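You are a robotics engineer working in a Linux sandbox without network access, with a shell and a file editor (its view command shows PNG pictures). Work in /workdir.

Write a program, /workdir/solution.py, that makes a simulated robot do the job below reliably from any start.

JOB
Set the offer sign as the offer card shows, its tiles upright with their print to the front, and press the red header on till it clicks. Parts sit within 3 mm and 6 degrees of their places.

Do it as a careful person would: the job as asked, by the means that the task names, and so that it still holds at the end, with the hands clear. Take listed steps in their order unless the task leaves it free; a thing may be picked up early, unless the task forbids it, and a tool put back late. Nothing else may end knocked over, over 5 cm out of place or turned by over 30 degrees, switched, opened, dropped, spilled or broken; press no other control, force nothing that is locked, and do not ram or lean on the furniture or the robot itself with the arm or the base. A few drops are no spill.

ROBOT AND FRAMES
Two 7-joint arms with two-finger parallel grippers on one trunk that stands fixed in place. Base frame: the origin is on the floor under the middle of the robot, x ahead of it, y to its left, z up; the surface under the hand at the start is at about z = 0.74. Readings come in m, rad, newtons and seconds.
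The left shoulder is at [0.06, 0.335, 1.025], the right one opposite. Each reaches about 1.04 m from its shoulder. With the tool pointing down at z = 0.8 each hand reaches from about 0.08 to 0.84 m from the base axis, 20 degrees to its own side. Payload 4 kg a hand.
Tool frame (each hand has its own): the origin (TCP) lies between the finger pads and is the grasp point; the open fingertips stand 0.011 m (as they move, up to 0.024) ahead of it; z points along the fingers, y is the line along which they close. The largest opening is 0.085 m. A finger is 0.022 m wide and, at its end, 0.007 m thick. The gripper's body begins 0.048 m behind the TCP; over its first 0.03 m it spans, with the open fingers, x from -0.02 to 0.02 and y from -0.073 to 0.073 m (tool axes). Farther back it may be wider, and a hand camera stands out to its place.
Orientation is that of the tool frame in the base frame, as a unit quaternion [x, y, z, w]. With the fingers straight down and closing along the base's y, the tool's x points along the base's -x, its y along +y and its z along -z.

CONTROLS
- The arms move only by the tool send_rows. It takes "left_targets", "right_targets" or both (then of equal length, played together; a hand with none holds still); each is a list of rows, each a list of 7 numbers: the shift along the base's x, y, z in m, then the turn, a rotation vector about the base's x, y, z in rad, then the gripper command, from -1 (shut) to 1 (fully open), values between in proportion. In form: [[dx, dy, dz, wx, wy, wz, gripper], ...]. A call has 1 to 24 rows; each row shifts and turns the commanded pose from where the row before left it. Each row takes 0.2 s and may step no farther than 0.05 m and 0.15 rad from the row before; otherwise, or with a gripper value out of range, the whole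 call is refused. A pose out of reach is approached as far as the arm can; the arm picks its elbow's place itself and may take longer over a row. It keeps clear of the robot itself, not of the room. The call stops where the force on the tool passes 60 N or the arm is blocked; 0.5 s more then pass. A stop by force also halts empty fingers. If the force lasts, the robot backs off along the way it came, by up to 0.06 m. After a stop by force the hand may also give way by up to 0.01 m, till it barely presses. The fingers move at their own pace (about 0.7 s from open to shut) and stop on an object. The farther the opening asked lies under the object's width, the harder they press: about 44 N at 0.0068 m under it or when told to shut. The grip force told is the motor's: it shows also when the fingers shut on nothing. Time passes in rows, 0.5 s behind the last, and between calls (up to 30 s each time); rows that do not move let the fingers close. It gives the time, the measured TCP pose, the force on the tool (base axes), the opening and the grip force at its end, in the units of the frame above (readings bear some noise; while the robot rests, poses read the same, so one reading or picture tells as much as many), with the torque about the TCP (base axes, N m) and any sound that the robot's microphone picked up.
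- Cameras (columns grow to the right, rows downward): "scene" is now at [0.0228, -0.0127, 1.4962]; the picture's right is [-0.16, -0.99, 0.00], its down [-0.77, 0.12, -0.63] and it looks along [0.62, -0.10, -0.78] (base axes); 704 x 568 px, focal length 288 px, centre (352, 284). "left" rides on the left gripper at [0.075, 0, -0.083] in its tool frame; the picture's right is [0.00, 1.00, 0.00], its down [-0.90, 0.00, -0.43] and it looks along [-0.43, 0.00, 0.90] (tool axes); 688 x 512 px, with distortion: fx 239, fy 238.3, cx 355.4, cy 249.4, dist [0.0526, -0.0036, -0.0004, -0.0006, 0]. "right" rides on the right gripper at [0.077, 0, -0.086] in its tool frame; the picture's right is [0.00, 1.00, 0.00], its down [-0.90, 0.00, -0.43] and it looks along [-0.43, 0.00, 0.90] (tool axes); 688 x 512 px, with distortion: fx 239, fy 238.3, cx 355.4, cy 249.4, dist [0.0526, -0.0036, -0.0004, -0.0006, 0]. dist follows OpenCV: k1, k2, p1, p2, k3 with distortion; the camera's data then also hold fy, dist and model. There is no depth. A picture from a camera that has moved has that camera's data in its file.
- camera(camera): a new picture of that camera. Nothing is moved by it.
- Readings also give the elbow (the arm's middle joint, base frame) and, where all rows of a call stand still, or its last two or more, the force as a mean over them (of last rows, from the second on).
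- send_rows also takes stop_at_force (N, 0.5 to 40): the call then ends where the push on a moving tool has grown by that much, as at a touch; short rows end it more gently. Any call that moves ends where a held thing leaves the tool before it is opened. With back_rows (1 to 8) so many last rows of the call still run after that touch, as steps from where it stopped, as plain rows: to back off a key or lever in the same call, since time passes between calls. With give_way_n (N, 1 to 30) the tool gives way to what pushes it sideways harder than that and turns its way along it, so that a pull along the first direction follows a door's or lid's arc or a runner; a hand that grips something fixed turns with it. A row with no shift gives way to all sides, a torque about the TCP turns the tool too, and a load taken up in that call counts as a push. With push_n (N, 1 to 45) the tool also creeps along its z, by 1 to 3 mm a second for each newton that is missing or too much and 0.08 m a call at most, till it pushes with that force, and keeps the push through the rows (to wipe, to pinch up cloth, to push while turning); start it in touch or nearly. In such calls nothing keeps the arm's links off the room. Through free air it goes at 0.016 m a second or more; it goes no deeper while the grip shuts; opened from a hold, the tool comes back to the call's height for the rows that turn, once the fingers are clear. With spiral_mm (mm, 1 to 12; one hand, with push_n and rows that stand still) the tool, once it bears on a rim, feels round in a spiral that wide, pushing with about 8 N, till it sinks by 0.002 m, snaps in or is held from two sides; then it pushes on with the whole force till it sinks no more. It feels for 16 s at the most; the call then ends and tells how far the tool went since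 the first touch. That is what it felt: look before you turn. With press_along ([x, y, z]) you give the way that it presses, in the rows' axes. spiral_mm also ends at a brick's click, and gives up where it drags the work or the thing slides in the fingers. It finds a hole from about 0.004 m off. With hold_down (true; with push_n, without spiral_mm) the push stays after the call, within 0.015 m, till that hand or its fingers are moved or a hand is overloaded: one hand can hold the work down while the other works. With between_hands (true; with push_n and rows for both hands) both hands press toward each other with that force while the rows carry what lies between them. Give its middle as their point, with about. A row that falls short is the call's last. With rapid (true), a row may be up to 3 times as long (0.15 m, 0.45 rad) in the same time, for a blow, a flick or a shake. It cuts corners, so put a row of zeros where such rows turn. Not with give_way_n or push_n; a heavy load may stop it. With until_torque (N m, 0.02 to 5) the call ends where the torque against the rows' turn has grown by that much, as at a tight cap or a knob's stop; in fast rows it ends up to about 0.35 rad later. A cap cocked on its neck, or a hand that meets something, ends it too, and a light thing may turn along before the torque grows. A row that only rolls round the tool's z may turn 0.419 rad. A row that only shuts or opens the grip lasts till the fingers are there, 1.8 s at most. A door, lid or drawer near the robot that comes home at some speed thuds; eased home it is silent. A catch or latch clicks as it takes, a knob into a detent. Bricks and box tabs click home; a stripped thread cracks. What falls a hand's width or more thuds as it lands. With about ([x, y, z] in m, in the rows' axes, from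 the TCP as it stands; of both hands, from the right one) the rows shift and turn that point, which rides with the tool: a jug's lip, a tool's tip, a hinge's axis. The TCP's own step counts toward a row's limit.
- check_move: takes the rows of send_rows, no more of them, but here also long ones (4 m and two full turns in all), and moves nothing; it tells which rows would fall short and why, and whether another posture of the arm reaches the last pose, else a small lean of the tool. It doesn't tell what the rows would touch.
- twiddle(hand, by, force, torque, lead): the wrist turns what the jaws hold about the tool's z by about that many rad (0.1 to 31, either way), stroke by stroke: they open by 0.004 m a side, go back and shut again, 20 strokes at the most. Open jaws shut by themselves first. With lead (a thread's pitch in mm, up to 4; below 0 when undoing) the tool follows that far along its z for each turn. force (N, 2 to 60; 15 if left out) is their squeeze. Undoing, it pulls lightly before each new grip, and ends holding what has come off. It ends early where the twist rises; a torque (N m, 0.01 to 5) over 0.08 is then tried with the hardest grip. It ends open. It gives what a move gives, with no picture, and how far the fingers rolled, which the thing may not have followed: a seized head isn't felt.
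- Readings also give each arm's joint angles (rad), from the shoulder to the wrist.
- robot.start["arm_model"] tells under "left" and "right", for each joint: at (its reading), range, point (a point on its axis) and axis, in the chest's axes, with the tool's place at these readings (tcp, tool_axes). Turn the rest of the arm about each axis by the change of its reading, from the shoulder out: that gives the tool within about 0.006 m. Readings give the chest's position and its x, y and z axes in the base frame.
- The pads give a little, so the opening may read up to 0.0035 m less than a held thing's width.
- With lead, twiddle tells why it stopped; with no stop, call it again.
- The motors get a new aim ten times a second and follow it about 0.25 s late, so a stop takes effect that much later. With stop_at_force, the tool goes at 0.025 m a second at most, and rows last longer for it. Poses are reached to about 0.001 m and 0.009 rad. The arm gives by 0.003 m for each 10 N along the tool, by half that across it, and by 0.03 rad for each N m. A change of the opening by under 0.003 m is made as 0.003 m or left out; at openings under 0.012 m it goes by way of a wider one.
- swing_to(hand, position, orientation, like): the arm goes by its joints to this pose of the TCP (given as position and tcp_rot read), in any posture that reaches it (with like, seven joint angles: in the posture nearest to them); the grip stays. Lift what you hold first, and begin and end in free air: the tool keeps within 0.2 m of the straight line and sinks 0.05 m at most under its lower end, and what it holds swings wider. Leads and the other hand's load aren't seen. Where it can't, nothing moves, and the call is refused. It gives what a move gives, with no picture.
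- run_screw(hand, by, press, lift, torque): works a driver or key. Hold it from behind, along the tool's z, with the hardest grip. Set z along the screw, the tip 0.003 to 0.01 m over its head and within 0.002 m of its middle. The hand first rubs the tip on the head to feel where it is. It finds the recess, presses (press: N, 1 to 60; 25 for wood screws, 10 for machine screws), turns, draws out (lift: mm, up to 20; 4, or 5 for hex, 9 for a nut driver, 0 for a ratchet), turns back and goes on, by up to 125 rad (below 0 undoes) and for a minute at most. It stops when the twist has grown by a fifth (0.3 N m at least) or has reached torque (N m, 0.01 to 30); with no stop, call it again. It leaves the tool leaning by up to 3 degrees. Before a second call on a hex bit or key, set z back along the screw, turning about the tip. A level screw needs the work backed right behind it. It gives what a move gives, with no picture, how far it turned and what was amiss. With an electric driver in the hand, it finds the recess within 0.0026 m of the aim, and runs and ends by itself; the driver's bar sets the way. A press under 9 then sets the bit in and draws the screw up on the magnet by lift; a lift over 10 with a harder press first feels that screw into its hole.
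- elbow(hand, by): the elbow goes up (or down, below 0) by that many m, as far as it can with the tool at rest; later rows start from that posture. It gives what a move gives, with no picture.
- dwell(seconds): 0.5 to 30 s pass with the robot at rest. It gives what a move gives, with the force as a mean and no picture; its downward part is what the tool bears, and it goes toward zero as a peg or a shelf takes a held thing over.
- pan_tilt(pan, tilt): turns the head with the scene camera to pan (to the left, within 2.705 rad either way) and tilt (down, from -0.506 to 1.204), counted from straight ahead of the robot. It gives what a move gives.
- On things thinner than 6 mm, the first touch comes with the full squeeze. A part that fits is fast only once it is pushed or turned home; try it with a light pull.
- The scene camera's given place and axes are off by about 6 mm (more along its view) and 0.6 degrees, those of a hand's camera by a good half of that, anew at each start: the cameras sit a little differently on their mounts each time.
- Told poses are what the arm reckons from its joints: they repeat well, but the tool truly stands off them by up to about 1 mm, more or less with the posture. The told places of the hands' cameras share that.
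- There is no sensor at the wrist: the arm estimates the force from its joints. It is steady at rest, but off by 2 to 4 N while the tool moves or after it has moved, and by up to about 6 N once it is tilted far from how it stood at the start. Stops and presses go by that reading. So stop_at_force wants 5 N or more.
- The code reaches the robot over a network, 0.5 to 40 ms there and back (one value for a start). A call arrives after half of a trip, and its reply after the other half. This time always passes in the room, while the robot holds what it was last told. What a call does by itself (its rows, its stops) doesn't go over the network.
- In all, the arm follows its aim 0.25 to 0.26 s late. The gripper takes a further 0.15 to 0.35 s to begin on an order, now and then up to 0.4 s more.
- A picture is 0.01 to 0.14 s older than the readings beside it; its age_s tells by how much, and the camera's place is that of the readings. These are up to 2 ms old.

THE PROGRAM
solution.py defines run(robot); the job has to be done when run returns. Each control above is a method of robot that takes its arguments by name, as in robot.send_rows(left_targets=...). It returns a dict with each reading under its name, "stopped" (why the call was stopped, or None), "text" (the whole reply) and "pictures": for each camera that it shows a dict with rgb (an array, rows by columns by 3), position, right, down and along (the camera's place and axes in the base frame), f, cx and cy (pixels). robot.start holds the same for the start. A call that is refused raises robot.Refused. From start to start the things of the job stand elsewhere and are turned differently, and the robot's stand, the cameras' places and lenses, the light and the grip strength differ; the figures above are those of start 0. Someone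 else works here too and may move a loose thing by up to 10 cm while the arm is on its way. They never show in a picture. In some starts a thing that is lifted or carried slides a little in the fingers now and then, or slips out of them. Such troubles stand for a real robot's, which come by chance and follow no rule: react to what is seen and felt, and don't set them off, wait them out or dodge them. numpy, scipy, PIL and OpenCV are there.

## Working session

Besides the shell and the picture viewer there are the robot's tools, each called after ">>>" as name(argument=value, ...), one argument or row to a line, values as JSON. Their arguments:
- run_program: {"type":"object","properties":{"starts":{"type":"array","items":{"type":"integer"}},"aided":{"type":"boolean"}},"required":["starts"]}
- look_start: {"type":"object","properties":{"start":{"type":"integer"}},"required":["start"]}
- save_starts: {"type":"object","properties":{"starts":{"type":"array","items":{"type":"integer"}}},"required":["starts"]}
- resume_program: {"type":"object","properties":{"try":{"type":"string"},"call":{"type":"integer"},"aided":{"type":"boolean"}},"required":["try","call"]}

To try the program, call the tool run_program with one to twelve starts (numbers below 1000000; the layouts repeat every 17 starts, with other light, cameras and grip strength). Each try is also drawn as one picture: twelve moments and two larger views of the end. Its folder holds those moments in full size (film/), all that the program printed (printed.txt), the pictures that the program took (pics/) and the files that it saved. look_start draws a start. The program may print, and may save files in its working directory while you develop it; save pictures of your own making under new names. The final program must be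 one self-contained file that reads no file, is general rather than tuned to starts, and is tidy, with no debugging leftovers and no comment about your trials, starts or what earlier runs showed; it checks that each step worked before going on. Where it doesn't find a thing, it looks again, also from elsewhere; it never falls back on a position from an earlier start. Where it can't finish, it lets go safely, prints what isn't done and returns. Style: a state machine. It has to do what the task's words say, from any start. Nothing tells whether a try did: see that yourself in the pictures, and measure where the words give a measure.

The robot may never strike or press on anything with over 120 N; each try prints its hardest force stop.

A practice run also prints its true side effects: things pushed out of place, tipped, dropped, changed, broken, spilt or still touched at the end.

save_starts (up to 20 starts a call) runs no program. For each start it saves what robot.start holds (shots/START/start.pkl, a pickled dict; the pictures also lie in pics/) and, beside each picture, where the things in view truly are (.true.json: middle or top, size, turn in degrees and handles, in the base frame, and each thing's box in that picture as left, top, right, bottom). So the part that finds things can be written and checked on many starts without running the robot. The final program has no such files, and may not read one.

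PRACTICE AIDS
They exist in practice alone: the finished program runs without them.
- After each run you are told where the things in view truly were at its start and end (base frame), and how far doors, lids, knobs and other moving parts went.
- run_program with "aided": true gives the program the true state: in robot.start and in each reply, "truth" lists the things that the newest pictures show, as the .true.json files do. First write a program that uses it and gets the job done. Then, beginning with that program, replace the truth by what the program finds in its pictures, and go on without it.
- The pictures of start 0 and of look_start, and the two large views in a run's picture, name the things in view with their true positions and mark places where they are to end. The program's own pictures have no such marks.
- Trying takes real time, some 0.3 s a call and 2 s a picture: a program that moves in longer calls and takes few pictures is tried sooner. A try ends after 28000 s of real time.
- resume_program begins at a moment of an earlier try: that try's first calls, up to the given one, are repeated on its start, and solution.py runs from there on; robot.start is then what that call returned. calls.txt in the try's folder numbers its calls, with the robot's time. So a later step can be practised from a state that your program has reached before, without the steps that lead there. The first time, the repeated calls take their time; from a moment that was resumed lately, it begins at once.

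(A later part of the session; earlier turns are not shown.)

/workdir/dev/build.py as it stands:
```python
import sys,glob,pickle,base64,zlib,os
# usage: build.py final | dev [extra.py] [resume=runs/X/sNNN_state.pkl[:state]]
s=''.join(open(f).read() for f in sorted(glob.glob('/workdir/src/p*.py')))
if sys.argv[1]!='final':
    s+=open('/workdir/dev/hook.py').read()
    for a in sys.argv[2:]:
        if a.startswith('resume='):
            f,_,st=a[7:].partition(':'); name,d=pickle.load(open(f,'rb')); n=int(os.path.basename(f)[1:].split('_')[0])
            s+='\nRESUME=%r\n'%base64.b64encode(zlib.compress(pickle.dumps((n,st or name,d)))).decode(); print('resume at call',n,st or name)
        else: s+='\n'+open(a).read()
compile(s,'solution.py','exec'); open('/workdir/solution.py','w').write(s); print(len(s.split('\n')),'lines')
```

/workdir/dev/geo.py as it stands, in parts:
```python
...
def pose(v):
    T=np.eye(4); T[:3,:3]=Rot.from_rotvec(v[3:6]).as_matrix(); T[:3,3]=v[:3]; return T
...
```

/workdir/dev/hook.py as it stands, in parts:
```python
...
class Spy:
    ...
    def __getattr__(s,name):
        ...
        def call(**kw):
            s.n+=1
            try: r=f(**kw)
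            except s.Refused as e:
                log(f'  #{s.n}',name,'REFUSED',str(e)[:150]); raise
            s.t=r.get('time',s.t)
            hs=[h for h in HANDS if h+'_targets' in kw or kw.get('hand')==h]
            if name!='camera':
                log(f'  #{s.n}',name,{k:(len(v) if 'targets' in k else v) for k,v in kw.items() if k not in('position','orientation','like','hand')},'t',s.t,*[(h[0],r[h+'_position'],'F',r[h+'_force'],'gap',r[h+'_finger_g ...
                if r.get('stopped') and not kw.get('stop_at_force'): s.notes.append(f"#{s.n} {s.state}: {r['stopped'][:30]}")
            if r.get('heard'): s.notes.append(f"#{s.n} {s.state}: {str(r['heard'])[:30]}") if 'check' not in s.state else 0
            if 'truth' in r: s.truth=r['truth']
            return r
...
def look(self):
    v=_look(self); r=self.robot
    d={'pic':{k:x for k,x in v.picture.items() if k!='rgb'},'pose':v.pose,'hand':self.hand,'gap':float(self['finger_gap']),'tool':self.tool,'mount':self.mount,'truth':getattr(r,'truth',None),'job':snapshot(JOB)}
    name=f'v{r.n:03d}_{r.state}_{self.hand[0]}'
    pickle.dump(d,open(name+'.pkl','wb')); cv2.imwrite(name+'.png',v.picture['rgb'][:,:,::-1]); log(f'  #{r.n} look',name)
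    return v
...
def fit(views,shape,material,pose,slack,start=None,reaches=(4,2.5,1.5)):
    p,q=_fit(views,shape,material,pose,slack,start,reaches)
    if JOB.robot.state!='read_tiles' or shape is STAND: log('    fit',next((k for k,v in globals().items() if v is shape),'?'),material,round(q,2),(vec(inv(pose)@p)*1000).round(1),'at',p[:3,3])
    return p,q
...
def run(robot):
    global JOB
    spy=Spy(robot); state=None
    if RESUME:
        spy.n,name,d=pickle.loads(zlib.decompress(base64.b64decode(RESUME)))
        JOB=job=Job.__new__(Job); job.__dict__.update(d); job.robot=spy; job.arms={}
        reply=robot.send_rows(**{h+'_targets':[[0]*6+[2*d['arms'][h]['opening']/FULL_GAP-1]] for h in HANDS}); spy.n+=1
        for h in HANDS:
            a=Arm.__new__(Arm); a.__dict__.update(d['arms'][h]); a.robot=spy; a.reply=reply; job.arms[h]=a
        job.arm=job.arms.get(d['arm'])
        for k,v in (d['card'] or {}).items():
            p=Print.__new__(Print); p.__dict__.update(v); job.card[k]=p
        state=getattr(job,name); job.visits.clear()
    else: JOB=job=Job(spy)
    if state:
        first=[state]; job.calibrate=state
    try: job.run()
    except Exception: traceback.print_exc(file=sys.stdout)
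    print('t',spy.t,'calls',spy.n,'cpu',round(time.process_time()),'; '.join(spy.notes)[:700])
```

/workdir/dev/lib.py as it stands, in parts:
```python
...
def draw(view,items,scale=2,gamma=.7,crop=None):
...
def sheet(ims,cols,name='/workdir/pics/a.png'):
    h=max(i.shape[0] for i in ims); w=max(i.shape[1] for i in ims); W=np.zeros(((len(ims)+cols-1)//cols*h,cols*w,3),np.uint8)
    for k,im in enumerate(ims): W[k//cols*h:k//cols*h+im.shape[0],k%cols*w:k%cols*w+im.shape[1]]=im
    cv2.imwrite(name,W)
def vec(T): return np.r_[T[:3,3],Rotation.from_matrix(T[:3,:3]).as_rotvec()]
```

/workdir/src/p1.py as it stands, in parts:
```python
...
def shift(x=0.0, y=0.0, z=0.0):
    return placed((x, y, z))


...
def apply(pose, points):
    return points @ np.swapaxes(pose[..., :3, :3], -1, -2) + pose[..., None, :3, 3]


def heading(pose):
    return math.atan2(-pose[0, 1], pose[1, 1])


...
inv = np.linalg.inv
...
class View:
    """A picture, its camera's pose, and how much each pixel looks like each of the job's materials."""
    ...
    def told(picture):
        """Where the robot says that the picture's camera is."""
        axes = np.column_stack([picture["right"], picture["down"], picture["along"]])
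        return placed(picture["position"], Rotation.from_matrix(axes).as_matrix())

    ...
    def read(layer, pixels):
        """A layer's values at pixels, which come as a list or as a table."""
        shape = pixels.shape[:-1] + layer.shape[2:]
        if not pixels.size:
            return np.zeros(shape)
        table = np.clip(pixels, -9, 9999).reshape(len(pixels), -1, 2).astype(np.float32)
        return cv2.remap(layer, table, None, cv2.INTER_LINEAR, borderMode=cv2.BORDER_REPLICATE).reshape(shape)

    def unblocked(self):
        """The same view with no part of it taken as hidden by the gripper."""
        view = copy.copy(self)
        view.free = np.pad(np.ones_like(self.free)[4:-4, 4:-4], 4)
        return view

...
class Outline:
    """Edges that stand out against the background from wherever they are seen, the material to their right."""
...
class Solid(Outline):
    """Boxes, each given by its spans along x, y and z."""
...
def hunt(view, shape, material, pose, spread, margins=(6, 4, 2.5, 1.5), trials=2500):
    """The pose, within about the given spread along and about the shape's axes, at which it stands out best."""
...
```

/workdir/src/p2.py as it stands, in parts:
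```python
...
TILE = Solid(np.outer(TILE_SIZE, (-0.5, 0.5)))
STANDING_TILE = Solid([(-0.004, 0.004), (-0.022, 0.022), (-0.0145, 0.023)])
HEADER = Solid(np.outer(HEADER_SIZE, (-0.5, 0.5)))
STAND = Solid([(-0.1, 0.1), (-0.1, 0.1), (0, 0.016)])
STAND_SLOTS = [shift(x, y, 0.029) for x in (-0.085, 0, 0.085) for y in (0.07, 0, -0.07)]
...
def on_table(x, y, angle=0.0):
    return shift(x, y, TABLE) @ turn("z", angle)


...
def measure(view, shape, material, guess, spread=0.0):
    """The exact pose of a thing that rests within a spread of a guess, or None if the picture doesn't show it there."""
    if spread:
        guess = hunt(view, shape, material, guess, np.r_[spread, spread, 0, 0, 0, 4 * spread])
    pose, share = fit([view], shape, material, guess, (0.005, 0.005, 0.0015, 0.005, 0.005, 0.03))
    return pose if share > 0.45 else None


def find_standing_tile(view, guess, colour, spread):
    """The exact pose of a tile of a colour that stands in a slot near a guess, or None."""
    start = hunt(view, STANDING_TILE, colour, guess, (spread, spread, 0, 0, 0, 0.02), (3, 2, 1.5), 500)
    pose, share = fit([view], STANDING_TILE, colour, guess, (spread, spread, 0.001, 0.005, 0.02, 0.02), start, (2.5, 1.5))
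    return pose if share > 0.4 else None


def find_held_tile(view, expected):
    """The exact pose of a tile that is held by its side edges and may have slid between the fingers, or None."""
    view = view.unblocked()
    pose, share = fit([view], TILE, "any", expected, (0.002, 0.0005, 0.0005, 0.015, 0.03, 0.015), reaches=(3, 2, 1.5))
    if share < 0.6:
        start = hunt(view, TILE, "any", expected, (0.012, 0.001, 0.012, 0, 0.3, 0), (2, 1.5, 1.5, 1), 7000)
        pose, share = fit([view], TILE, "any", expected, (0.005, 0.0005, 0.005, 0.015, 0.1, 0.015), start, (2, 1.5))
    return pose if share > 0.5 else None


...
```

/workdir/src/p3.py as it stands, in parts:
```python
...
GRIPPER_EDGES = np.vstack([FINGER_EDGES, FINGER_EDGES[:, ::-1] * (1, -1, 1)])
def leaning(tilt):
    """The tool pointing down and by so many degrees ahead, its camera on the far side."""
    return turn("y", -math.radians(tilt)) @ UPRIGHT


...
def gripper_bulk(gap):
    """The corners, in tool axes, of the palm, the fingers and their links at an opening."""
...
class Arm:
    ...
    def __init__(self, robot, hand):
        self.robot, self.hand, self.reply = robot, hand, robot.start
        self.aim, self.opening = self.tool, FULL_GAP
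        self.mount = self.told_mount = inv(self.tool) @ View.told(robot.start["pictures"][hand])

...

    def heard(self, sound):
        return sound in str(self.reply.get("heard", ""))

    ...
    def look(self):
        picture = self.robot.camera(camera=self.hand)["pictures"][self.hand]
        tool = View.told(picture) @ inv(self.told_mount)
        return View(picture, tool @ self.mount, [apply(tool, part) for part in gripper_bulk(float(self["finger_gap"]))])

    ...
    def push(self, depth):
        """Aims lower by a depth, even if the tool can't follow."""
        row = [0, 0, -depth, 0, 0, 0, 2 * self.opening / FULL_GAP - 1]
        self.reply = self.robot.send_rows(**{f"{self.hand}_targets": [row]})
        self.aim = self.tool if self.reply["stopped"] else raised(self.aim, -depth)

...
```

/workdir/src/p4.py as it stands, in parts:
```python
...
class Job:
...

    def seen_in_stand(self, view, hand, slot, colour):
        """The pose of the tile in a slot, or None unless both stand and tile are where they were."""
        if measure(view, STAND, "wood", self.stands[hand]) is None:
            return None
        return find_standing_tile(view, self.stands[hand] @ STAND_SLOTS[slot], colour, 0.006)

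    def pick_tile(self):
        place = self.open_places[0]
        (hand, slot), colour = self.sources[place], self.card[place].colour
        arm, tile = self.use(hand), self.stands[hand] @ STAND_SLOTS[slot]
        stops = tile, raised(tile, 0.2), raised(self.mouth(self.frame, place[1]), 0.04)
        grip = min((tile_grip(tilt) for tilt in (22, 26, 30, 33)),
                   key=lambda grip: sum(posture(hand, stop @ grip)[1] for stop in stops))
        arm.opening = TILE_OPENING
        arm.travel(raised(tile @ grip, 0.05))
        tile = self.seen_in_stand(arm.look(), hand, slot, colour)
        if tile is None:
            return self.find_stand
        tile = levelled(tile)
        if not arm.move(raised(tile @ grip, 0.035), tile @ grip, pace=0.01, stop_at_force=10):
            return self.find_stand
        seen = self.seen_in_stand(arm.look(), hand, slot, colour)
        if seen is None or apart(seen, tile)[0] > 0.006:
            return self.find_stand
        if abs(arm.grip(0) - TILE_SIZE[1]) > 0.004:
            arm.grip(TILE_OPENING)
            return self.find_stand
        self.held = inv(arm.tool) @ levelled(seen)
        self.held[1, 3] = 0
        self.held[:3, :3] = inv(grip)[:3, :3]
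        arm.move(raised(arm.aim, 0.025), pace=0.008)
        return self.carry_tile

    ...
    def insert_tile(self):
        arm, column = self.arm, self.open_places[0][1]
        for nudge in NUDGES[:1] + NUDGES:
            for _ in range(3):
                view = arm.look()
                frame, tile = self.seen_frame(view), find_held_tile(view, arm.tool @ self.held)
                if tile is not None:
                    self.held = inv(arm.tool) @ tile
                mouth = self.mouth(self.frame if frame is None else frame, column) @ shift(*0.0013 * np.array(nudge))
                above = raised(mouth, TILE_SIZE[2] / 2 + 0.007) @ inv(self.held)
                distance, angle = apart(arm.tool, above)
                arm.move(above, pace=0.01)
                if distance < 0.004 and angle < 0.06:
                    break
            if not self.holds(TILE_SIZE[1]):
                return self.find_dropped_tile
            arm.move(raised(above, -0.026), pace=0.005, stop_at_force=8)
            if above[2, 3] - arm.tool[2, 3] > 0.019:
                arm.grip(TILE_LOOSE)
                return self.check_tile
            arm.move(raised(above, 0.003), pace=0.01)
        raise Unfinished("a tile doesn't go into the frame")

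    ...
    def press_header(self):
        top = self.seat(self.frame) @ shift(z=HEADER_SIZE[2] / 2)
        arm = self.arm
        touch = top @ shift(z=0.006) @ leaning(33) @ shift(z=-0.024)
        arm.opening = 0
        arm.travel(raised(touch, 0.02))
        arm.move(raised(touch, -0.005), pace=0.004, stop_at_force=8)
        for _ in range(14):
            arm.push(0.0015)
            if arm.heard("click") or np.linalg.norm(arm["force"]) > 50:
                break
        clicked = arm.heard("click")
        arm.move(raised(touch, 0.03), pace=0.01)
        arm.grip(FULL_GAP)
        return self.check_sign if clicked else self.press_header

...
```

View /workdir/runs/009_start0/film.png

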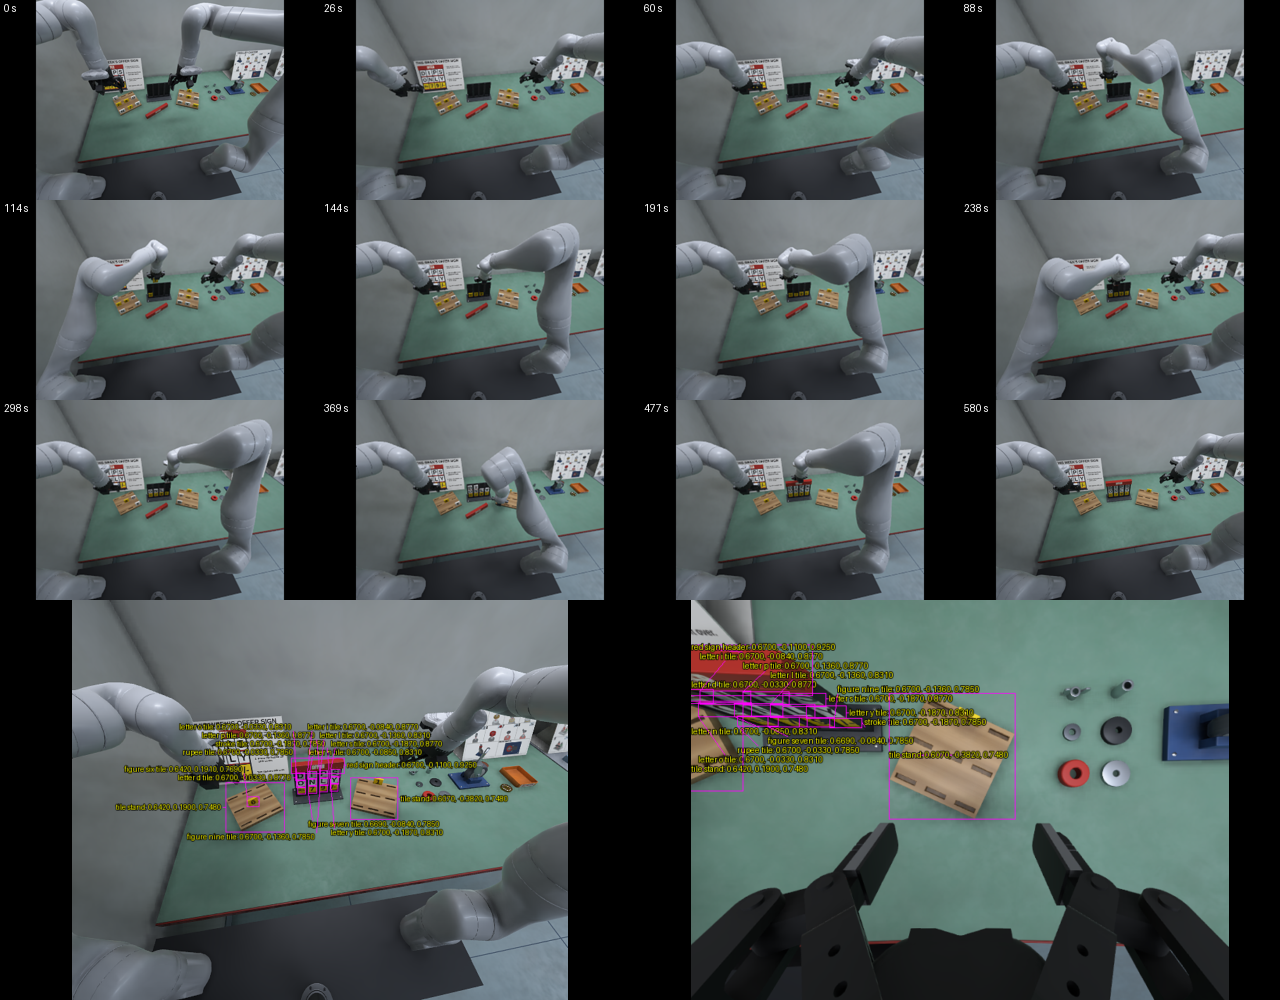

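```bash
cd /workdir && L=runs/009_start0/log.txt && awk '/STATE insert_tile/{p=1} /STATE check_tile/{p=0} p' $L | grep -v look | grep -v "'right_targets': 1}\|'left_targets': 1}" | cut -c1-150 | sed 's/send_rows//' | head -110; grep "fit STAND\|fit STANDING" $L | awk '{printf "%s:%s ", substr($2,6,1), $4} END {print ""}'
```

```text
STATE insert_tile after call 38 t 87.5 open 12
    fit FRAME dark 0.8 [ 0.1 -0.1  0.4  5.2 -4.7 -2.6] at [ 0.6719 -0.1073  0.7404]
    fit TILE any 0.68 [ 0.6  1.3  0.   4.8  4.6 -8.6] at [ 0.6715 -0.0285  0.9536]
    fit FRAME dark 0.85 [-0.   0.2  0.6  5.8 -4.9 -1.1] at [ 0.6717 -0.107   0.7406]
    fit TILE any 0.69 [-0.2  0.5 -0.3  6.6  2.4 -1.5] at [ 0.67   -0.0307  0.9454]
  #43  {'right_targets': 6, 'stop_at_force': 8} t 91.0 ('r', [0.6663, -0.0326, 0.9472], 'F', [0.2, 0.2, 1.1], 'gap', 0.0439, 'elb', [0.27, -0
STATE insert_tile after call 56 t 113.6 open 11
    fit FRAME dark 0.8 [  0.9  -3.3  -2.8  -1.3 -11.6   1.6] at [ 0.6726 -0.1105  0.7372]
    fit TILE any 0.81 [-0.1 -0.7 -0.3  6.  -0.3  1.7] at [ 0.6712 -0.0833  0.9533]
  #58  {'left_targets': 2} t 114.7 ('l', [0.6658, -0.0843, 0.9689], 'F', [1.4, 0.9, 3.0], 'gap', 0.0439, 'elb', [0.29, 0.12, 1.3])  
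    fit FRAME dark 0.76 [  1.   -4.1   0.2  -0.2 -10.1  -0.2] at [ 0.6728 -0.1113  0.7402]
    fit TILE any 0.86 [ 0.2 -0.4 -0.3  6.5  2.2 -0.1] at [ 0.6702 -0.0855  0.9415]
  #61  {'left_targets': 6, 'stop_at_force': 8} t 117.3 ('l', [0.6663, -0.0848, 0.9453], 'F', [-0.3, 2.3, 3.7], 'gap', 0.0439, 'elb', [0.29, 0
STATE insert_tile after call 74 t 139.1 open 10
    fit FRAME dark 0.93 [ 0.1 -0.3 -0.1  0.6 -4.8  0.2] at [ 0.6719 -0.1075  0.7399]
    fit TILE any 0.74 [ 0.8  0.7  0.  -7.3 -6.7  0. ] at [ 0.6725 -0.1316  0.9533]
    fit FRAME dark 0.9 [-0.1 -0.5  0.6  0.5 -4.6  0.4] at [ 0.6716 -0.1077  0.7406]
    fit TILE any 0.76 [-0.1  0.2 -0.1 -0.8  0.8  1.6] at [ 0.6705 -0.133   0.9437]
  #79  {'right_targets': 6, 'stop_at_force': 8} t 142.6 ('r', [0.6651, -0.1349, 0.9447], 'F', [1.1, -1.5, 1.5], 'gap', 0.0439, 'elb', [0.25, 
STATE insert_tile after call 92 t 165.9 open 9
    fit FRAME dark 0.93 [ 0.8 -4.9  0.8 -1.6 -6.8  0.6] at [ 0.6725 -0.1121  0.7408]
    fit TILE any 0.89 [  0.2  -0.8  -0.2  12.7 -10.1  -1.1] at [ 0.6711 -0.185   0.9538]
    fit FRAME dark 0.91 [ 1.  -5.1  0.7 -2.7 -7.9 -1. ] at [ 0.6727 -0.1123  0.7407]
    fit TILE any 0.88 [-0.1 -0.2 -0.1  2.9  1.9 -1. ] at [ 0.6706 -0.1884  0.9458]
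  #97  {'left_targets': 6, 'stop_at_force': 8} t 169.4 ('l', [0.6656, -0.1868, 0.9461], 'F', [0.0, 1.4, 3.6], 'gap', 0.0439, 'elb', [0.29, 0.
STATE insert_tile after call 110 t 191.4 open 8
    fit FRAME dark 0.83 [-0.1  0.1  0.7  4.9 -2.9 -2.4] at [ 0.6716 -0.1071  0.7407]
    fit TILE any 0.81 [  0.6   1.    0.1 -10.4  -1.8   6.9] at [ 0.672  -0.0283  0.9539]
    fit FRAME dark 0.88 [-0.6  0.3  1.   3.6 -1.4 -0.5] at [ 0.6711 -0.1069  0.741 ]
    fit TILE any 0.85 [-0.2  0.1 -0.1  6.2  2.5  2.1] at [ 0.6704 -0.0307  0.9462]
  #115  {'right_targets': 6, 'stop_at_force': 8} t 195.1 ('r', [0.6653, -0.0323, 0.9471], 'F', [3.4, -2.6, 1.9], 'gap', 0.0439, 'elb', [0.25,
STATE insert_tile after call 128 t 218.1 open 7
    fit FRAME dark 0.95 [ 0.6 -4.6  0.2  0.7 -7.  -0.8] at [ 0.6723 -0.1118  0.7402]
    fit TILE any 0.76 [ 0.5  0.2 -0.  -2.6 -1.9 -0.7] at [ 0.6726 -0.082   0.9531]
  #130  {'left_targets': 2} t 219.2 ('l', [0.6647, -0.0872, 0.9689], 'F', [0.6, 1.2, 4.1], 'gap', 0.0439, 'elb', [0.27, 0.11, 1.32])  
    fit FRAME dark 0.85 [ 0.9 -4.5  0.9 -0.4 -8.8 -2. ] at [ 0.6727 -0.1117  0.7409]
    fit TILE any 0.76 [ 0.2  0.3 -0.1 -8.5  4.1  4.1] at [ 0.6712 -0.0868  0.944 ]
  #133  {'left_targets': 6, 'stop_at_force': 8} t 221.7 ('l', [0.6651, -0.086, 0.9614], 'F', [1.8, 1.0, 2.5], 'gap', 0.0439, 'elb', [0.27, 0.
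  #134  {'left_targets': 2} t 222.6 ('l', [0.6637, -0.0881, 0.9734], 'F', [1.9, 2.2, 1.3], 'gap', 0.0439, 'elb', [0.27, 0.11, 1.32])  
    fit FRAME dark 0.88 [ 0.9 -4.6  0.5  1.3 -9.4 -1.7] at [ 0.6727 -0.1118  0.7405]
    fit TILE any 0.78 [-0.3 -0.  -0.1 -1.1  1.2  1.6] at [ 0.6698 -0.0874  0.9484]
  #137  {'left_targets': 6, 'stop_at_force': 8} t 224.9 ('l', [0.6647, -0.0873, 0.9623], 'F', [1.3, 1.6, 4.6], 'gap', 0.0439, 'elb', [0.27, 0
  #138  {'left_targets': 2} t 225.8 ('l', [0.6633, -0.088, 0.9729], 'F', [1.3, 1.6, 3.2], 'gap', 0.0439, 'elb', [0.27, 0.11, 1.32])  
    fit FRAME dark 0.87 [ 0.9 -4.2 -0.8 -0.4 -9.5 -1.2] at [ 0.6726 -0.1114  0.7392]
    fit TILE any 0.74 [-0.1 -0.2 -0.1 -0.7  1.1  0.7] at [ 0.6692 -0.0874  0.9478]
    fit FRAME dark 0.94 [ 0.7 -4.7  0.5 -0.  -9.2 -1.9] at [ 0.6725 -0.1118  0.7405]
    fit TILE any 0.76 [ 0.1 -0.  -0.  -3.1 -1.5 -2.7] at [ 0.6711 -0.0864  0.9429]
  #143  {'left_targets': 6, 'stop_at_force': 8} t 229.1 ('l', [0.6655, -0.0868, 0.9616], 'F', [1.6, 3.9, 3.0], 'gap', 0.0439, 'elb', [0.27, 0
  #144  {'left_targets': 2} t 230.0 ('l', [0.6654, -0.0885, 0.9731], 'F', [1.2, 0.0, 1.1], 'gap', 0.0439, 'elb', [0.27, 0.11, 1.32])  
    fit FRAME dark 0.91 [ 0.8 -4.3 -0.  -0.4 -8.8 -1.4] at [ 0.6725 -0.1114  0.74  ]
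    fit TILE any 0.74 [-0.2  0.2 -0.1 -0.6 -6.4 -3.6] at [ 0.6715 -0.0877  0.948 ]
    fit FRAME dark 0.83 [ 0.9 -4.6  0.7 -2.2 -9.4 -0.9] at [ 0.6727 -0.1118  0.7407]
    fit TILE any 0.76 [ 0.3 -0.1 -0.  -1.   7.7  2.5] at [ 0.669  -0.0869  0.9442]
  #149  {'left_targets': 6, 'stop_at_force': 8} t 233.4 ('l', [0.6631, -0.0873, 0.9624], 'F', [0.4, 1.0, 4.2], 'gap', 0.0439, 'elb', [0.27, 0
  #150  {'left_targets': 2} t 234.6 ('l', [0.6628, -0.0872, 0.9729], 'F', [2.6, 1.1, 2.8], 'gap', 0.0439, 'elb', [0.27, 0.11, 1.32])  
    fit FRAME dark 0.87 [ 0.9 -3.1 -1.5  1.  -9.5 -1.1] at [ 0.6726 -0.1102  0.7385]
    fit TILE any 0.74 [-0.1  0.1 -0.1 -2.1 -1.6  3.4] at [ 0.669  -0.0863  0.9477]
    fit FRAME dark 0.88 [ 0.5 -4.3  0.2  0.4 -8.7 -2. ] at [ 0.6722 -0.1115  0.7402]
    fit TILE any 0.74 [-0.  -0.2 -0.1 -1.2 -1.  -1. ] at [ 0.6699 -0.0836  0.9424]
  #155  {'left_targets': 6, 'stop_at_force': 8} t 238.1 ('l', [0.6647, -0.0856, 0.9441], 'F', [3.8, 1.1, 4.5], 'gap', 0.0439, 'elb', [0.27, 0
STATE insert_tile after call 166 t 255.9 open 6
    fit FRAME dark 0.92 [ 0.9 -4.6  0.6 -2.1 -8.8 -0.7] at [ 0.6726 -0.1118  0.7406]
    fit TILE any 0.88 [  0.4  -0.7  -0.4  13.7 -11.6   0.7] at [ 0.672  -0.1338  0.9529]
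    fit FRAME dark 0.9 [ 0.8 -4.4  0.1 -0.9 -7.3 -1. ] at [ 0.6725 -0.1116  0.7401]
    fit TILE any 0.89 [ 0.1 -0.1 -0.2  1.6  3.6  0.8] at [ 0.671  -0.1373  0.9455]
  #171  {'left_targets': 6, 'stop_at_force': 8} t 259.4 ('l', [0.6632, -0.1359, 0.9451], 'F', [0.3, 1.6, 3.0], 'gap', 0.0439, 'elb', [0.28, 0
STATE insert_tile after call 184 t 281.0 open 5
    fit FRAME dark 0.91 [-0.  -0.4  0.5 -0.3 -3.6  1. ] at [ 0.6717 -0.1076  0.7405]
    fit TILE any 0.52 [ 0.3 -0.5 -0.2 14.5  1.5 -3.2] at [ 0.6718 -0.1837  0.9532]
    fit TILE any 0.77 [  1.3   0.6  -8.4   3.8 -13.3  -3.9] at [ 0.6728 -0.1825  0.945 ]
  #187  {'right_targets': 6, 'stop_at_force': 8} t 284.0 ('r', [0.6672, -0.1857, 0.9615], 'F', [0.8, -0.1, 1.1], 'gap', 0.0439, 'elb', [0.25,
  #188  {'right_targets': 3} t 285.1 ('r', [0.6669, -0.184, 0.9835], 'F', [0.9, 1.4, -1.7], 'gap', 0.0439, 'elb', [0.24, -0.24, 1.39])  
    fit FRAME dark 0.82 [ 0.2 -0.9  0.5 -0.2 -3.4  1.2] at [ 0.6719 -0.1081  0.7405]
    fit TILE any 0.81 [ -0.   -0.   -0.1   6.2   1.9 -15.3] at [ 0.6707 -0.1836  0.9482]
  #191  {'right_targets': 6, 'stop_at_force': 8} t 287.9 ('r', [0.6679, -0.1855, 0.9616], 'F', [1.3, -1.3, -0.3], 'gap', 0.0439, 'elb', [0.25
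  #192  {'right_targets': 3} t 289.0 ('r', [0.6665, -0.1836, 0.9845], 'F', [1.9, 0.2, 1.0], 'gap', 0.0439, 'elb', [0.24, -0.25, 1.4])  
    fit FRAME dark 0.86 [ 0.1 -0.5  0.5  0.6 -4.   0.1] at [ 0.6718 -0.1077  0.7405]
    fit TILE any 0.79 [ 0.   0.2  0.   2.8 -0.1 -0.2] at [ 0.6705 -0.183   0.9492]
    fit FRAME dark 0.91 [-0.1 -0.7  0.4 -0.6 -3.3  1.2] at [ 0.6716 -0.1079  0.7404]
    fit TILE any 0.83 [ 0.   0.2 -0.1  9.9 -3.7  9. ] at [ 0.6718 -0.1831  0.945 ]
  #197  {'right_targets': 6, 'stop_at_force': 8} t 292.7 ('r', [0.6679, -0.1844, 0.9624], 'F', [1.3, -1.6, 1.3], 'gap', 0.0439, 'elb', [0.25,
  #198  {'right_targets': 3} t 293.8 ('r', [0.6684, -0.1842, 0.9842], 'F', [1.4, -1.3, 0.3], 'gap', 0.0439, 'elb', [0.24, -0.24, 1.39])  
    fit FRAME dark 0.86 [-0.2 -0.6  0.4 -0.7 -3.6  0. ] at [ 0.6715 -0.1078  0.7404]
    fit TILE any 0.75 [  0.1  -0.1   0.1   0.2  -7.3 -17.9] at [ 0.6722 -0.1841  0.9489]
    fit FRAME dark 0.81 [ 0.  -0.4  0.2 -1.7 -3.8  0.7] at [ 0.6717 -0.1076  0.7402]
    fit TILE any 0.81 [ 0.  -0.1  0.   1.6  7.6  2.3] at [ 0.6696 -0.1842  0.9447]
  #203  {'right_targets': 6, 'stop_at_force': 8} t 297.6 ('r', [0.6664, -0.1839, 0.9629], 'F', [1.9, -1.3, 0.9], 'gap', 0.0439, 'elb', [0.25,
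  #204  {'right_targets': 3} t 298.7 ('r', [0.6645, -0.1832, 0.9827], 'F', [2.2, -0.6, 0.2], 'gap', 0.0439, 'elb', [0.24, -0.24, 1.4])  
    fit FRAME dark 0.83 [-0.1 -0.5  0.2 -1.1 -4.6 -0.1] at [ 0.6716 -0.1076  0.7402]
    fit TILE any 0.84 [-0.3  0.1  0.2 -5.   1.4  2.2] at [ 0.668  -0.1832  0.9476]
  #207  {'right_targets': 6, 'stop_at_force': 8} t 301.3 ('r', [0.6664, -0.1826, 0.9642], 'F', [2.8, 0.6, 1.4], 'gap', 0.0439, 'elb', [0.25, 
  #208  {'right_targets': 2} t 302.2 ('r', [0.6666, -0.1823, 0.9836], 'F', [2.0, 0.2, -1.1], 'gap', 0.0439, 'elb', [0.24, -0.24, 1.39])  
    fit FRAME dark 0.85 [-0.1 -0.7  0.4 -1.3 -4.2  0.4] at [ 0.6716 -0.1079  0.7404]
    fit TILE any 0.83 [ 0.1 -0.2  0.1  1.4  0.5  0.2] at [ 0.6704 -0.1822  0.9486]
    fit FRAME dark 0.81 [-0.2 -0.5  0.4 -2.1 -3.7  1. ] at [ 0.6716 -0.1077  0.7404]
    fit TILE any 0.84 [ 0.2  0.   0.1 -1.  -2.3  0.6] at [ 0.6696 -0.1853  0.9449]
  #213  {'right_targets': 6, 'stop_at_force': 8} t 305.7 ('r', [0.6665, -0.1854, 0.9536], 'F', [2.6, -1.7, 1.5], 'gap', 0.0439, 'elb', [0.25,
STATE insert_tile after call 226 t 327.1 open 4
    fit FRAME dark 0.74 [  1.3  -3.7  -2.8   4.  -10.3  -2.8] at [ 0.673  -0.1109  0.7372]
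    fit TILE any 0.88 [ 0.2 -1.1 -0.4  9.  -0.6 -2.1] at [ 0.6717 -0.0322  0.9536]
  #228  {'left_targets': 2} t 328.2 ('l', [0.6681, -0.0331, 0.9696], 'F', [1.3, 0.7, 2.5], 'gap', 0.0439, 'elb', [0.31, 0.17, 1.32])  
    fit FRAME dark 0.68 [ 1.3 -3.7 -2.2  1.4 -5.5 -6.7] at [ 0.6731 -0.1108  0.7378]
    fit TILE any 0.9 [-0.   0.1 -0.1  2.2 -0.1 -1.5] at [ 0.6709 -0.0344  0.9413]
  #231  {'left_targets': 6, 'stop_at_force': 8} t 330.5 ('l', [0.6696, -0.0336, 0.9632], 'F', [-0.2, 0.5, 2.6], 'gap', 0.0439, 'elb', [0.32, 
  #232  {'left_targets': 2} t 331.4 ('l', [0.6699, -0.0327, 0.9742], 'F', [0.5, 1.0, 1.2], 'gap', 0.0439, 'elb', [0.32, 0.17, 1.32])  
    fit FRAME dark 0.71 [ 1.2 -3.6 -2.7  0.3 -5.3 -8.5] at [ 0.6729 -0.1108  0.7373]
    fit TILE any 0.81 [  0.4   0.2  -0.3  -1.  -21.1  -1.1] at [ 0.673  -0.0338  0.9456]
  #235  {'left_targets': 6, 'stop_at_force': 8} t 334.2 ('l', [0.6696, -0.0328, 0.9453], 'F', [1.2, 0.9, 3.4], 'gap', 0.0439, 'elb', [0.32, 0
STATE insert_tile after call 248 t 355.8 open 3
    fit FRAME dark 0.84 [-0.4 -0.5  0.3  4.  -4.9 -1. ] at [ 0.6713 -0.1076  0.7403]
:0.87 :0.88 :0.83 I:1.0 :0.5 I:1.0 :0.84 I:1.0 :0.74 I:1.0 :0.79 I:0.98 :0.79 I:0.85 :0.87 I:1.0 :0.85 I:1.0 :0.86 I:0.96 :0.83 I:0.78 :0.89 I:0.98 :0.86 I:0.83 :1.0 I:0.95 :0.97 I:1.0 :0.9 I:0.96 :0.84 I:0.95 :0.92 I:1.0 :1.0 I:0.96 :0.84 I:1.0 :0.56 I:0.91 :0.93 I:0.78 :0.91 I:0.79 :1.0 I:1.0 :1.0 I:0.98 
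```

```bash
cd /workdir && cat > dev/ld.py <<'EOF'
import sys; sys.path.insert(0,'/workdir/dev')
from lib import *
import collections
def loadv(f):
    d=pickle.load(open(f,'rb')); pic=dict(d['pic']); pic['rgb']=cv2.imread(f[:-4]+'.png')[:,:,::-1].copy()
    return View(pic,d['pose'],[apply(d['pose']@inv(d['mount']),p) for p in gripper_bulk(d['gap'])]),d
EOF
cat > dev/d4.py <<'EOF'
from ld import *
ims=[]
for f in sorted(glob.glob('runs/009_start0/v*insert*.pkl'))[:9]:
    v,d=loadv(f); a=d['job']['arms'][d['hand']]
    print(f[-22:],'tool vs view',(vec(inv(d['tool'])@v.pose@inv(d['mount']))*1000).round(1),'told',(vec(a['told_mount'])*1000).round(1),'mount',(d['mount'][:3,3]*1000).round(1))
for f in ['runs/009_start0/v039_insert_tile_r.pkl','runs/009_start0/v057_insert_tile_l.pkl']:
    v,d=loadv(f); u=v.unblocked(); ims.append(draw(u,[(TILE,d['tool']@d['job']['held'])],4)[950:1500,1000:1850])
for f in ['runs/009_start0/v026_read_tiles_r.pkl','runs/009_start0/v017_read_tiles_l.pkl']:
    v,d=loadv(f); u=v.unblocked(); ims.append(draw(u,[(Outline(GRIPPER_EDGES),v.pose@inv(d['mount']))],2,.5)[474:1024,290:1140])
sheet(ims,2)
EOF
python3 dev/d4.py
```

```text
v039_insert_tile_r.pkl tool vs view [ 1.1 -1.8  0.5 -0.5  1.9 -0.9] told [  76.3    0.9  -86.  -349.9 -349.  1542.2] mount [ 72.5   2.6 -83.3]
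v041_insert_tile_r.pkl tool vs view [ 1.  -1.8  0.5  0.9 -0.2  1. ] told [  76.3    0.9  -86.  -349.9 -349.  1542.2] mount [ 72.5   2.6 -83.3]
v057_insert_tile_l.pkl tool vs view [ 1.1  0.6  0.3 -0.1  2.2 -1.5] told [  74.9   -0.4  -82.8 -350.1 -350.3 1542.7] mount [ 81.6  -0.9 -92.1]
v059_insert_tile_l.pkl tool vs view [ 1.1  0.9  0.7 -0.5  2.3 -1.7] told [  74.9   -0.4  -82.8 -350.1 -350.3 1542.7] mount [ 81.6  -0.9 -92.1]
v075_insert_tile_r.pkl tool vs view [ 1.  -1.5  0.5  1.   1.8  0.2] told [  76.3    0.9  -86.  -349.9 -349.  1542.2] mount [ 72.5   2.6 -83.3]
v077_insert_tile_r.pkl tool vs view [ 0.9 -1.5  0.6  1.6  1.4 -0.5] told [  76.3    0.9  -86.  -349.9 -349.  1542.2] mount [ 72.5   2.6 -83.3]
v093_insert_tile_l.pkl tool vs view [ 1.1  0.6  0.5 -0.5  3.4 -1.6] told [  74.9   -0.4  -82.8 -350.1 -350.3 1542.7] mount [ 81.6  -0.9 -92.1]
v095_insert_tile_l.pkl tool vs view [ 1.2  0.8  0.4  0.1  2.7 -0.8] told [  74.9   -0.4  -82.8 -350.1 -350.3 1542.7] mount [ 81.6  -0.9 -92.1]
v111_insert_tile_r.pkl tool vs view [ 0.8 -1.7  0.7 -0.7  2.5  1. ] told [  76.3    0.9  -86.  -349.9 -349.  1542.2] mount [ 72.5   2.6 -83.3]
```

```bash
cd /workdir && cat > dev/d5.py <<'EOF'
from ld import *
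for h in 'lr':
  for f in sorted(glob.glob(f'runs/009_start0/v*_{h}.pkl'))[:7]+sorted(glob.glob(f'runs/009_start0/v*_{h}.pkl'))[-4:]:
    d=pickle.load(open(f,'rb')); print(f[-24:],(vec(inv(d['tool'])@View.told(d['pic']))*1000).round(1),d['tool'][:3,3])
print(d['pic'])
st=pickle.load(open('shots/0/start.pkl','rb')); print({k:v for k,v in st['pictures']['right'].items() if k!='rgb'}, st['right_position'])
EOF
python3 dev/d5.py
```

```text
t0/v013_read_offer_l.pkl [  75.8    0.2  -82.  -349.1 -349.  1541.9] [0.6306 0.1913 0.9536]
t0/v017_read_tiles_l.pkl [  75.7    0.1  -82.7 -347.9 -346.5 1541.9] [0.5163 0.2034 1.0498]
t0/v020_read_tiles_l.pkl [  75.1   -0.1  -82.5 -348.7 -351.2 1542.1] [0.5651 0.1527 0.9216]
rt0/v051_pick_tile_l.pkl [  75.6    0.7  -82.9 -348.4 -348.3 1541.3] [0.5643 0.1517 0.8441]
rt0/v053_pick_tile_l.pkl [  76.     0.7  -82.7 -348.7 -348.3 1541.7] [0.5628 0.1517 0.7935]
0/v057_insert_tile_l.pkl [  75.8    0.1  -82.7 -348.7 -348.2 1541.6] [ 0.6671 -0.0827  0.9805]
0/v059_insert_tile_l.pkl [  75.8    0.3  -82.3 -348.9 -347.7 1541.5] [ 0.6658 -0.0843  0.9689]
rt0/v301_pick_tile_l.pkl [  75.8    0.6  -83.1 -348.2 -348.  1542.3] [0.5918 0.0876 0.7933]
0/v305_insert_tile_l.pkl [  76.1    0.2  -82.1 -349.1 -347.3 1542.1] [ 0.6655 -0.184   0.9797]
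0/v307_insert_tile_l.pkl [  75.9    0.1  -82.5 -348.2 -346.9 1542.4] [ 0.6648 -0.1868  0.9718]
t0/v312_check_tile_l.pkl [  76.     0.5  -82.6 -348.6 -349.2 1542.5] [ 0.4909 -0.0674  0.9902]
start0/v008_survey_r.pkl [  77.1   -1.   -85.5 -348.4 -349.2 1543.1] [ 0.5348 -0.102   1.0502]
t0/v026_read_tiles_r.pkl [  77.    -0.9  -85.7 -347.7 -348.1 1542.1] [ 0.4773 -0.3771  1.0498]
t0/v029_read_tiles_r.pkl [  77.     0.8  -85.7 -350.9 -348.4 1543.8] [ 0.5148 -0.3435  0.9224]
rt0/v033_pick_tile_r.pkl [  77.    -1.2  -85.6 -348.7 -349.2 1540. ] [ 0.4971 -0.4101  0.8453]
rt0/v035_pick_tile_r.pkl [  76.7   -1.   -85.8 -347.5 -348.9 1540.8] [ 0.4975 -0.4107  0.7936]
0/v039_insert_tile_r.pkl [  77.2   -1.   -85.6 -349.  -346.9 1541.7] [ 0.6675 -0.0298  0.981 ]
0/v041_insert_tile_r.pkl [  77.3   -0.7  -85.5 -349.2 -350.  1543. ] [ 0.6662 -0.0325  0.973 ]
0/v318_find_header_r.pkl [  76.8   -0.8  -85.6 -347.9 -348.8 1541.2] [ 0.3781 -0.0674  1.0495]
0/v321_pick_header_r.pkl [  77.2    0.9  -85.5 -349.6 -348.9 1544. ] [ 0.5062 -0.0699  0.8321]
0/v323_pick_header_r.pkl [  77.3    0.8  -85.8 -349.6 -349.2 1543.4] [ 0.5043 -0.0706  0.7679]
t0/v327_set_header_r.pkl [  77.1    0.4  -85.4 -347.8 -348.7 1542.6] [ 0.6282 -0.1073  0.9606]
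{'position': array([ 0.6284, -0.0638,  1.0671]), 'right': array([ 1.    , -0.0018,  0.0019]), 'down': array([-0.002 , -0.9953,  0.0971]), 'along': array([ 0.0018, -0.0971, -0.9953]), 'f': 239.0, 'cx': 355.4, 'cy': 249.4, 'fy': 238.3, 'dist': array([ 0.0526, -0.0036, -0.0004, -0.0006,  0.    ]), 'model': 'radial', 'age_s': 0.041}
{'position': array([ 0.3395, -0.195 ,  1.1857]), 'right': array([-0.0003,  1.    ,  0.0005]), 'down': array([0.9023, 0.    , 0.431 ]), 'along': array([ 0.431 ,  0.0006, -0.9023]), 'f': 239.0, 'cx': 355.4, 'cy': 249.4, 'fy': 238.3, 'dist': array([ 0.0526, -0.0036, -0.0004, -0.0006,  0.    ]), 'model': 'radial', 'age_s': 0.024} [0.4158, -0.1959, 1.0997]
```

```bash
cd /workdir && cat > dev/ld.py <<'EOF'
import sys; sys.path.insert(0,'/workdir/dev')
from lib import *
import collections
def loadv(f):
    d=pickle.load(open(f,'rb')); pic=dict(d['pic']); pic['rgb']=cv2.imread(f[:-4]+'.png')[:,:,::-1].copy()
    return View(pic,d['tool']@d['mount'],[apply(d['tool'],p) for p in gripper_bulk(d['gap'])]),d
EOF
cat > dev/d4.py <<'EOF'
from ld import *
ims=[]
for f in ['runs/009_start0/v039_insert_tile_r.pkl','runs/009_start0/v057_insert_tile_l.pkl','runs/009_start0/v185_insert_tile_r.pkl','runs/009_start0/v129_insert_tile_l.pkl']:
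    v,d=loadv(f); u=v.unblocked(); ims.append(draw(u,[(TILE,d['tool']@d['job']['held'])],6)[1560:1960,1750:2550])
sheet(ims,2)
EOF
python3 dev/d4.py
```

```text
(no output)
```

View /workdir/pics/a.png

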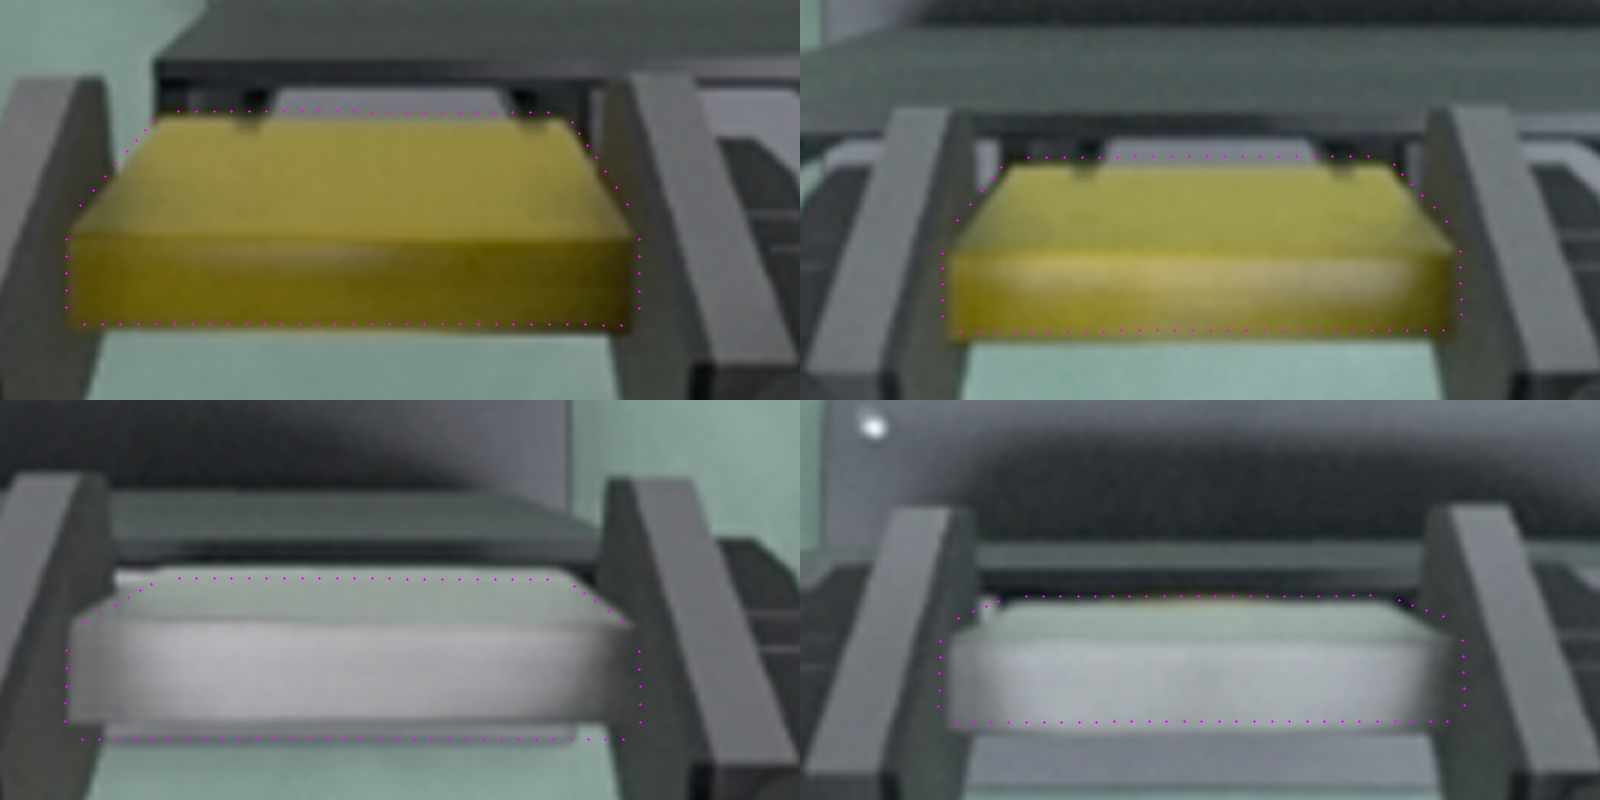

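```bash
cd /workdir && python3 - <<'EOF'
def sub(f,*pairs):
    p=open(f).read()
    for a,b in pairs:
        assert p.count(a)==1,(f,a,p.count(a))
        p=p.replace(a,b)
    open(f,'w').write(p)
sub('src/p3.py',
("self.mount = self.told_mount = inv","self.mount = inv"),
('''        tool = View.told(picture) @ inv(self.told_mount)
        return View(picture, tool @ self.mount, [apply(tool, part) for part in gripper_bulk(float(self["finger_gap"]))])''',
'''        return View(picture, self.tool @ self.mount, [apply(self.tool, part) for part in gripper_bulk(self["finger_gap"])])'''),
('''    def heard(self, sound):
        return sound in str(self.reply.get("heard", ""))''','''    def heard_click(self):
        return any(sound in str(self.reply.get("heard", "")) for sound in ("click", "snap"))'''))
sub('src/p2.py',
("STANDING_TILE = ","HELD_TILE = Solid([(-0.004, 0.004), (-0.0215, 0.0215), (-0.023, 0.023)])\nSTANDING_TILE = "),
('''fit([view], TILE, "any", expected, (0.002, 0.0005, 0.0005, 0.015, 0.03, 0.015), reaches=(3, 2, 1.5))''','''fit([view], HELD_TILE, "any", expected, (0.0015, 0.0003, 0.001, 0.004, 0.02, 0.004), reaches=(3, 2, 1.5))'''),
('''hunt(view, TILE, "any"''','''hunt(view, HELD_TILE, "any"'''),
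('''fit([view], TILE, "any", expected, (0.005, 0.0005, 0.005, 0.015, 0.1, 0.015)''','''fit([view], HELD_TILE, "any", expected, (0.005, 0.0003, 0.005, 0.004, 0.1, 0.004)'''))
sub('src/p4.py',
('''    def seen_in_stand(self, view, hand, slot, colour):
        """The pose of the tile in a slot, or None unless both stand and tile are where they were."""
        if measure(view, STAND, "wood", self.stands[hand]) is None:
            return None
        return find_standing_tile(view, self.stands[hand] @ STAND_SLOTS[slot], colour, 0.006)

''',''),
('''        tile = self.seen_in_stand(arm.look(), hand, slot, colour)
        if tile is None:
            return self.find_stand
''','''        view = arm.look()
        stand = measure(view, STAND, "wood", self.stands[hand])
        if stand is None:
            return self.find_stand
        self.stands[hand] = on_table(*stand[:2, 3], heading(stand))
        tile = find_standing_tile(view, self.stands[hand] @ STAND_SLOTS[slot], colour, 0.006)
        if tile is None:
            return self.find_stand
'''),
("seen = self.seen_in_stand(arm.look(), hand, slot, colour)","seen = find_standing_tile(arm.look(), tile, colour, 0.006)"),
("touch = top @ shift(z=0.006) @ leaning(33)","touch = top @ shift(0.009, 0, 0.006) @ leaning(33)"),
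('''            arm.push(0.0015)
            if arm.heard("click") or np.linalg.norm(arm["force"]) > 50:''','''            arm.push(0.003)
            if arm.heard_click() or np.linalg.norm(arm["force"]) > 51:'''),
('clicked = arm.heard("click")','clicked = arm.heard_click()'),
("for _ in range(14):","for _ in range(16):"))
open('dev/sub.py','w').write('''def sub(f,*pairs):
    p=open(f).read()
    for a,b in pairs:
        assert p.count(a)==1,(f,a,p.count(a))
        p=p.replace(a,b)
    open(f,'w').write(p)
''')
sub('dev/hook.py',("if r.get('heard'): s.notes","if r.get('heard') and s.state!='insert_tile': s.notes"),
("if r.get('stopped') and not kw.get('stop_at_force'): s.notes.append(f\"#{s.n} {s.state}: {r['stopped'][:30]}\")","if r.get('stopped'): s.notes.append(f\"#{s.n} {s.state}: {r['stopped'].split(': ')[-1][:22]}\")"))
EOF
python3 dev/build.py dev
```

```text
1074 lines
```

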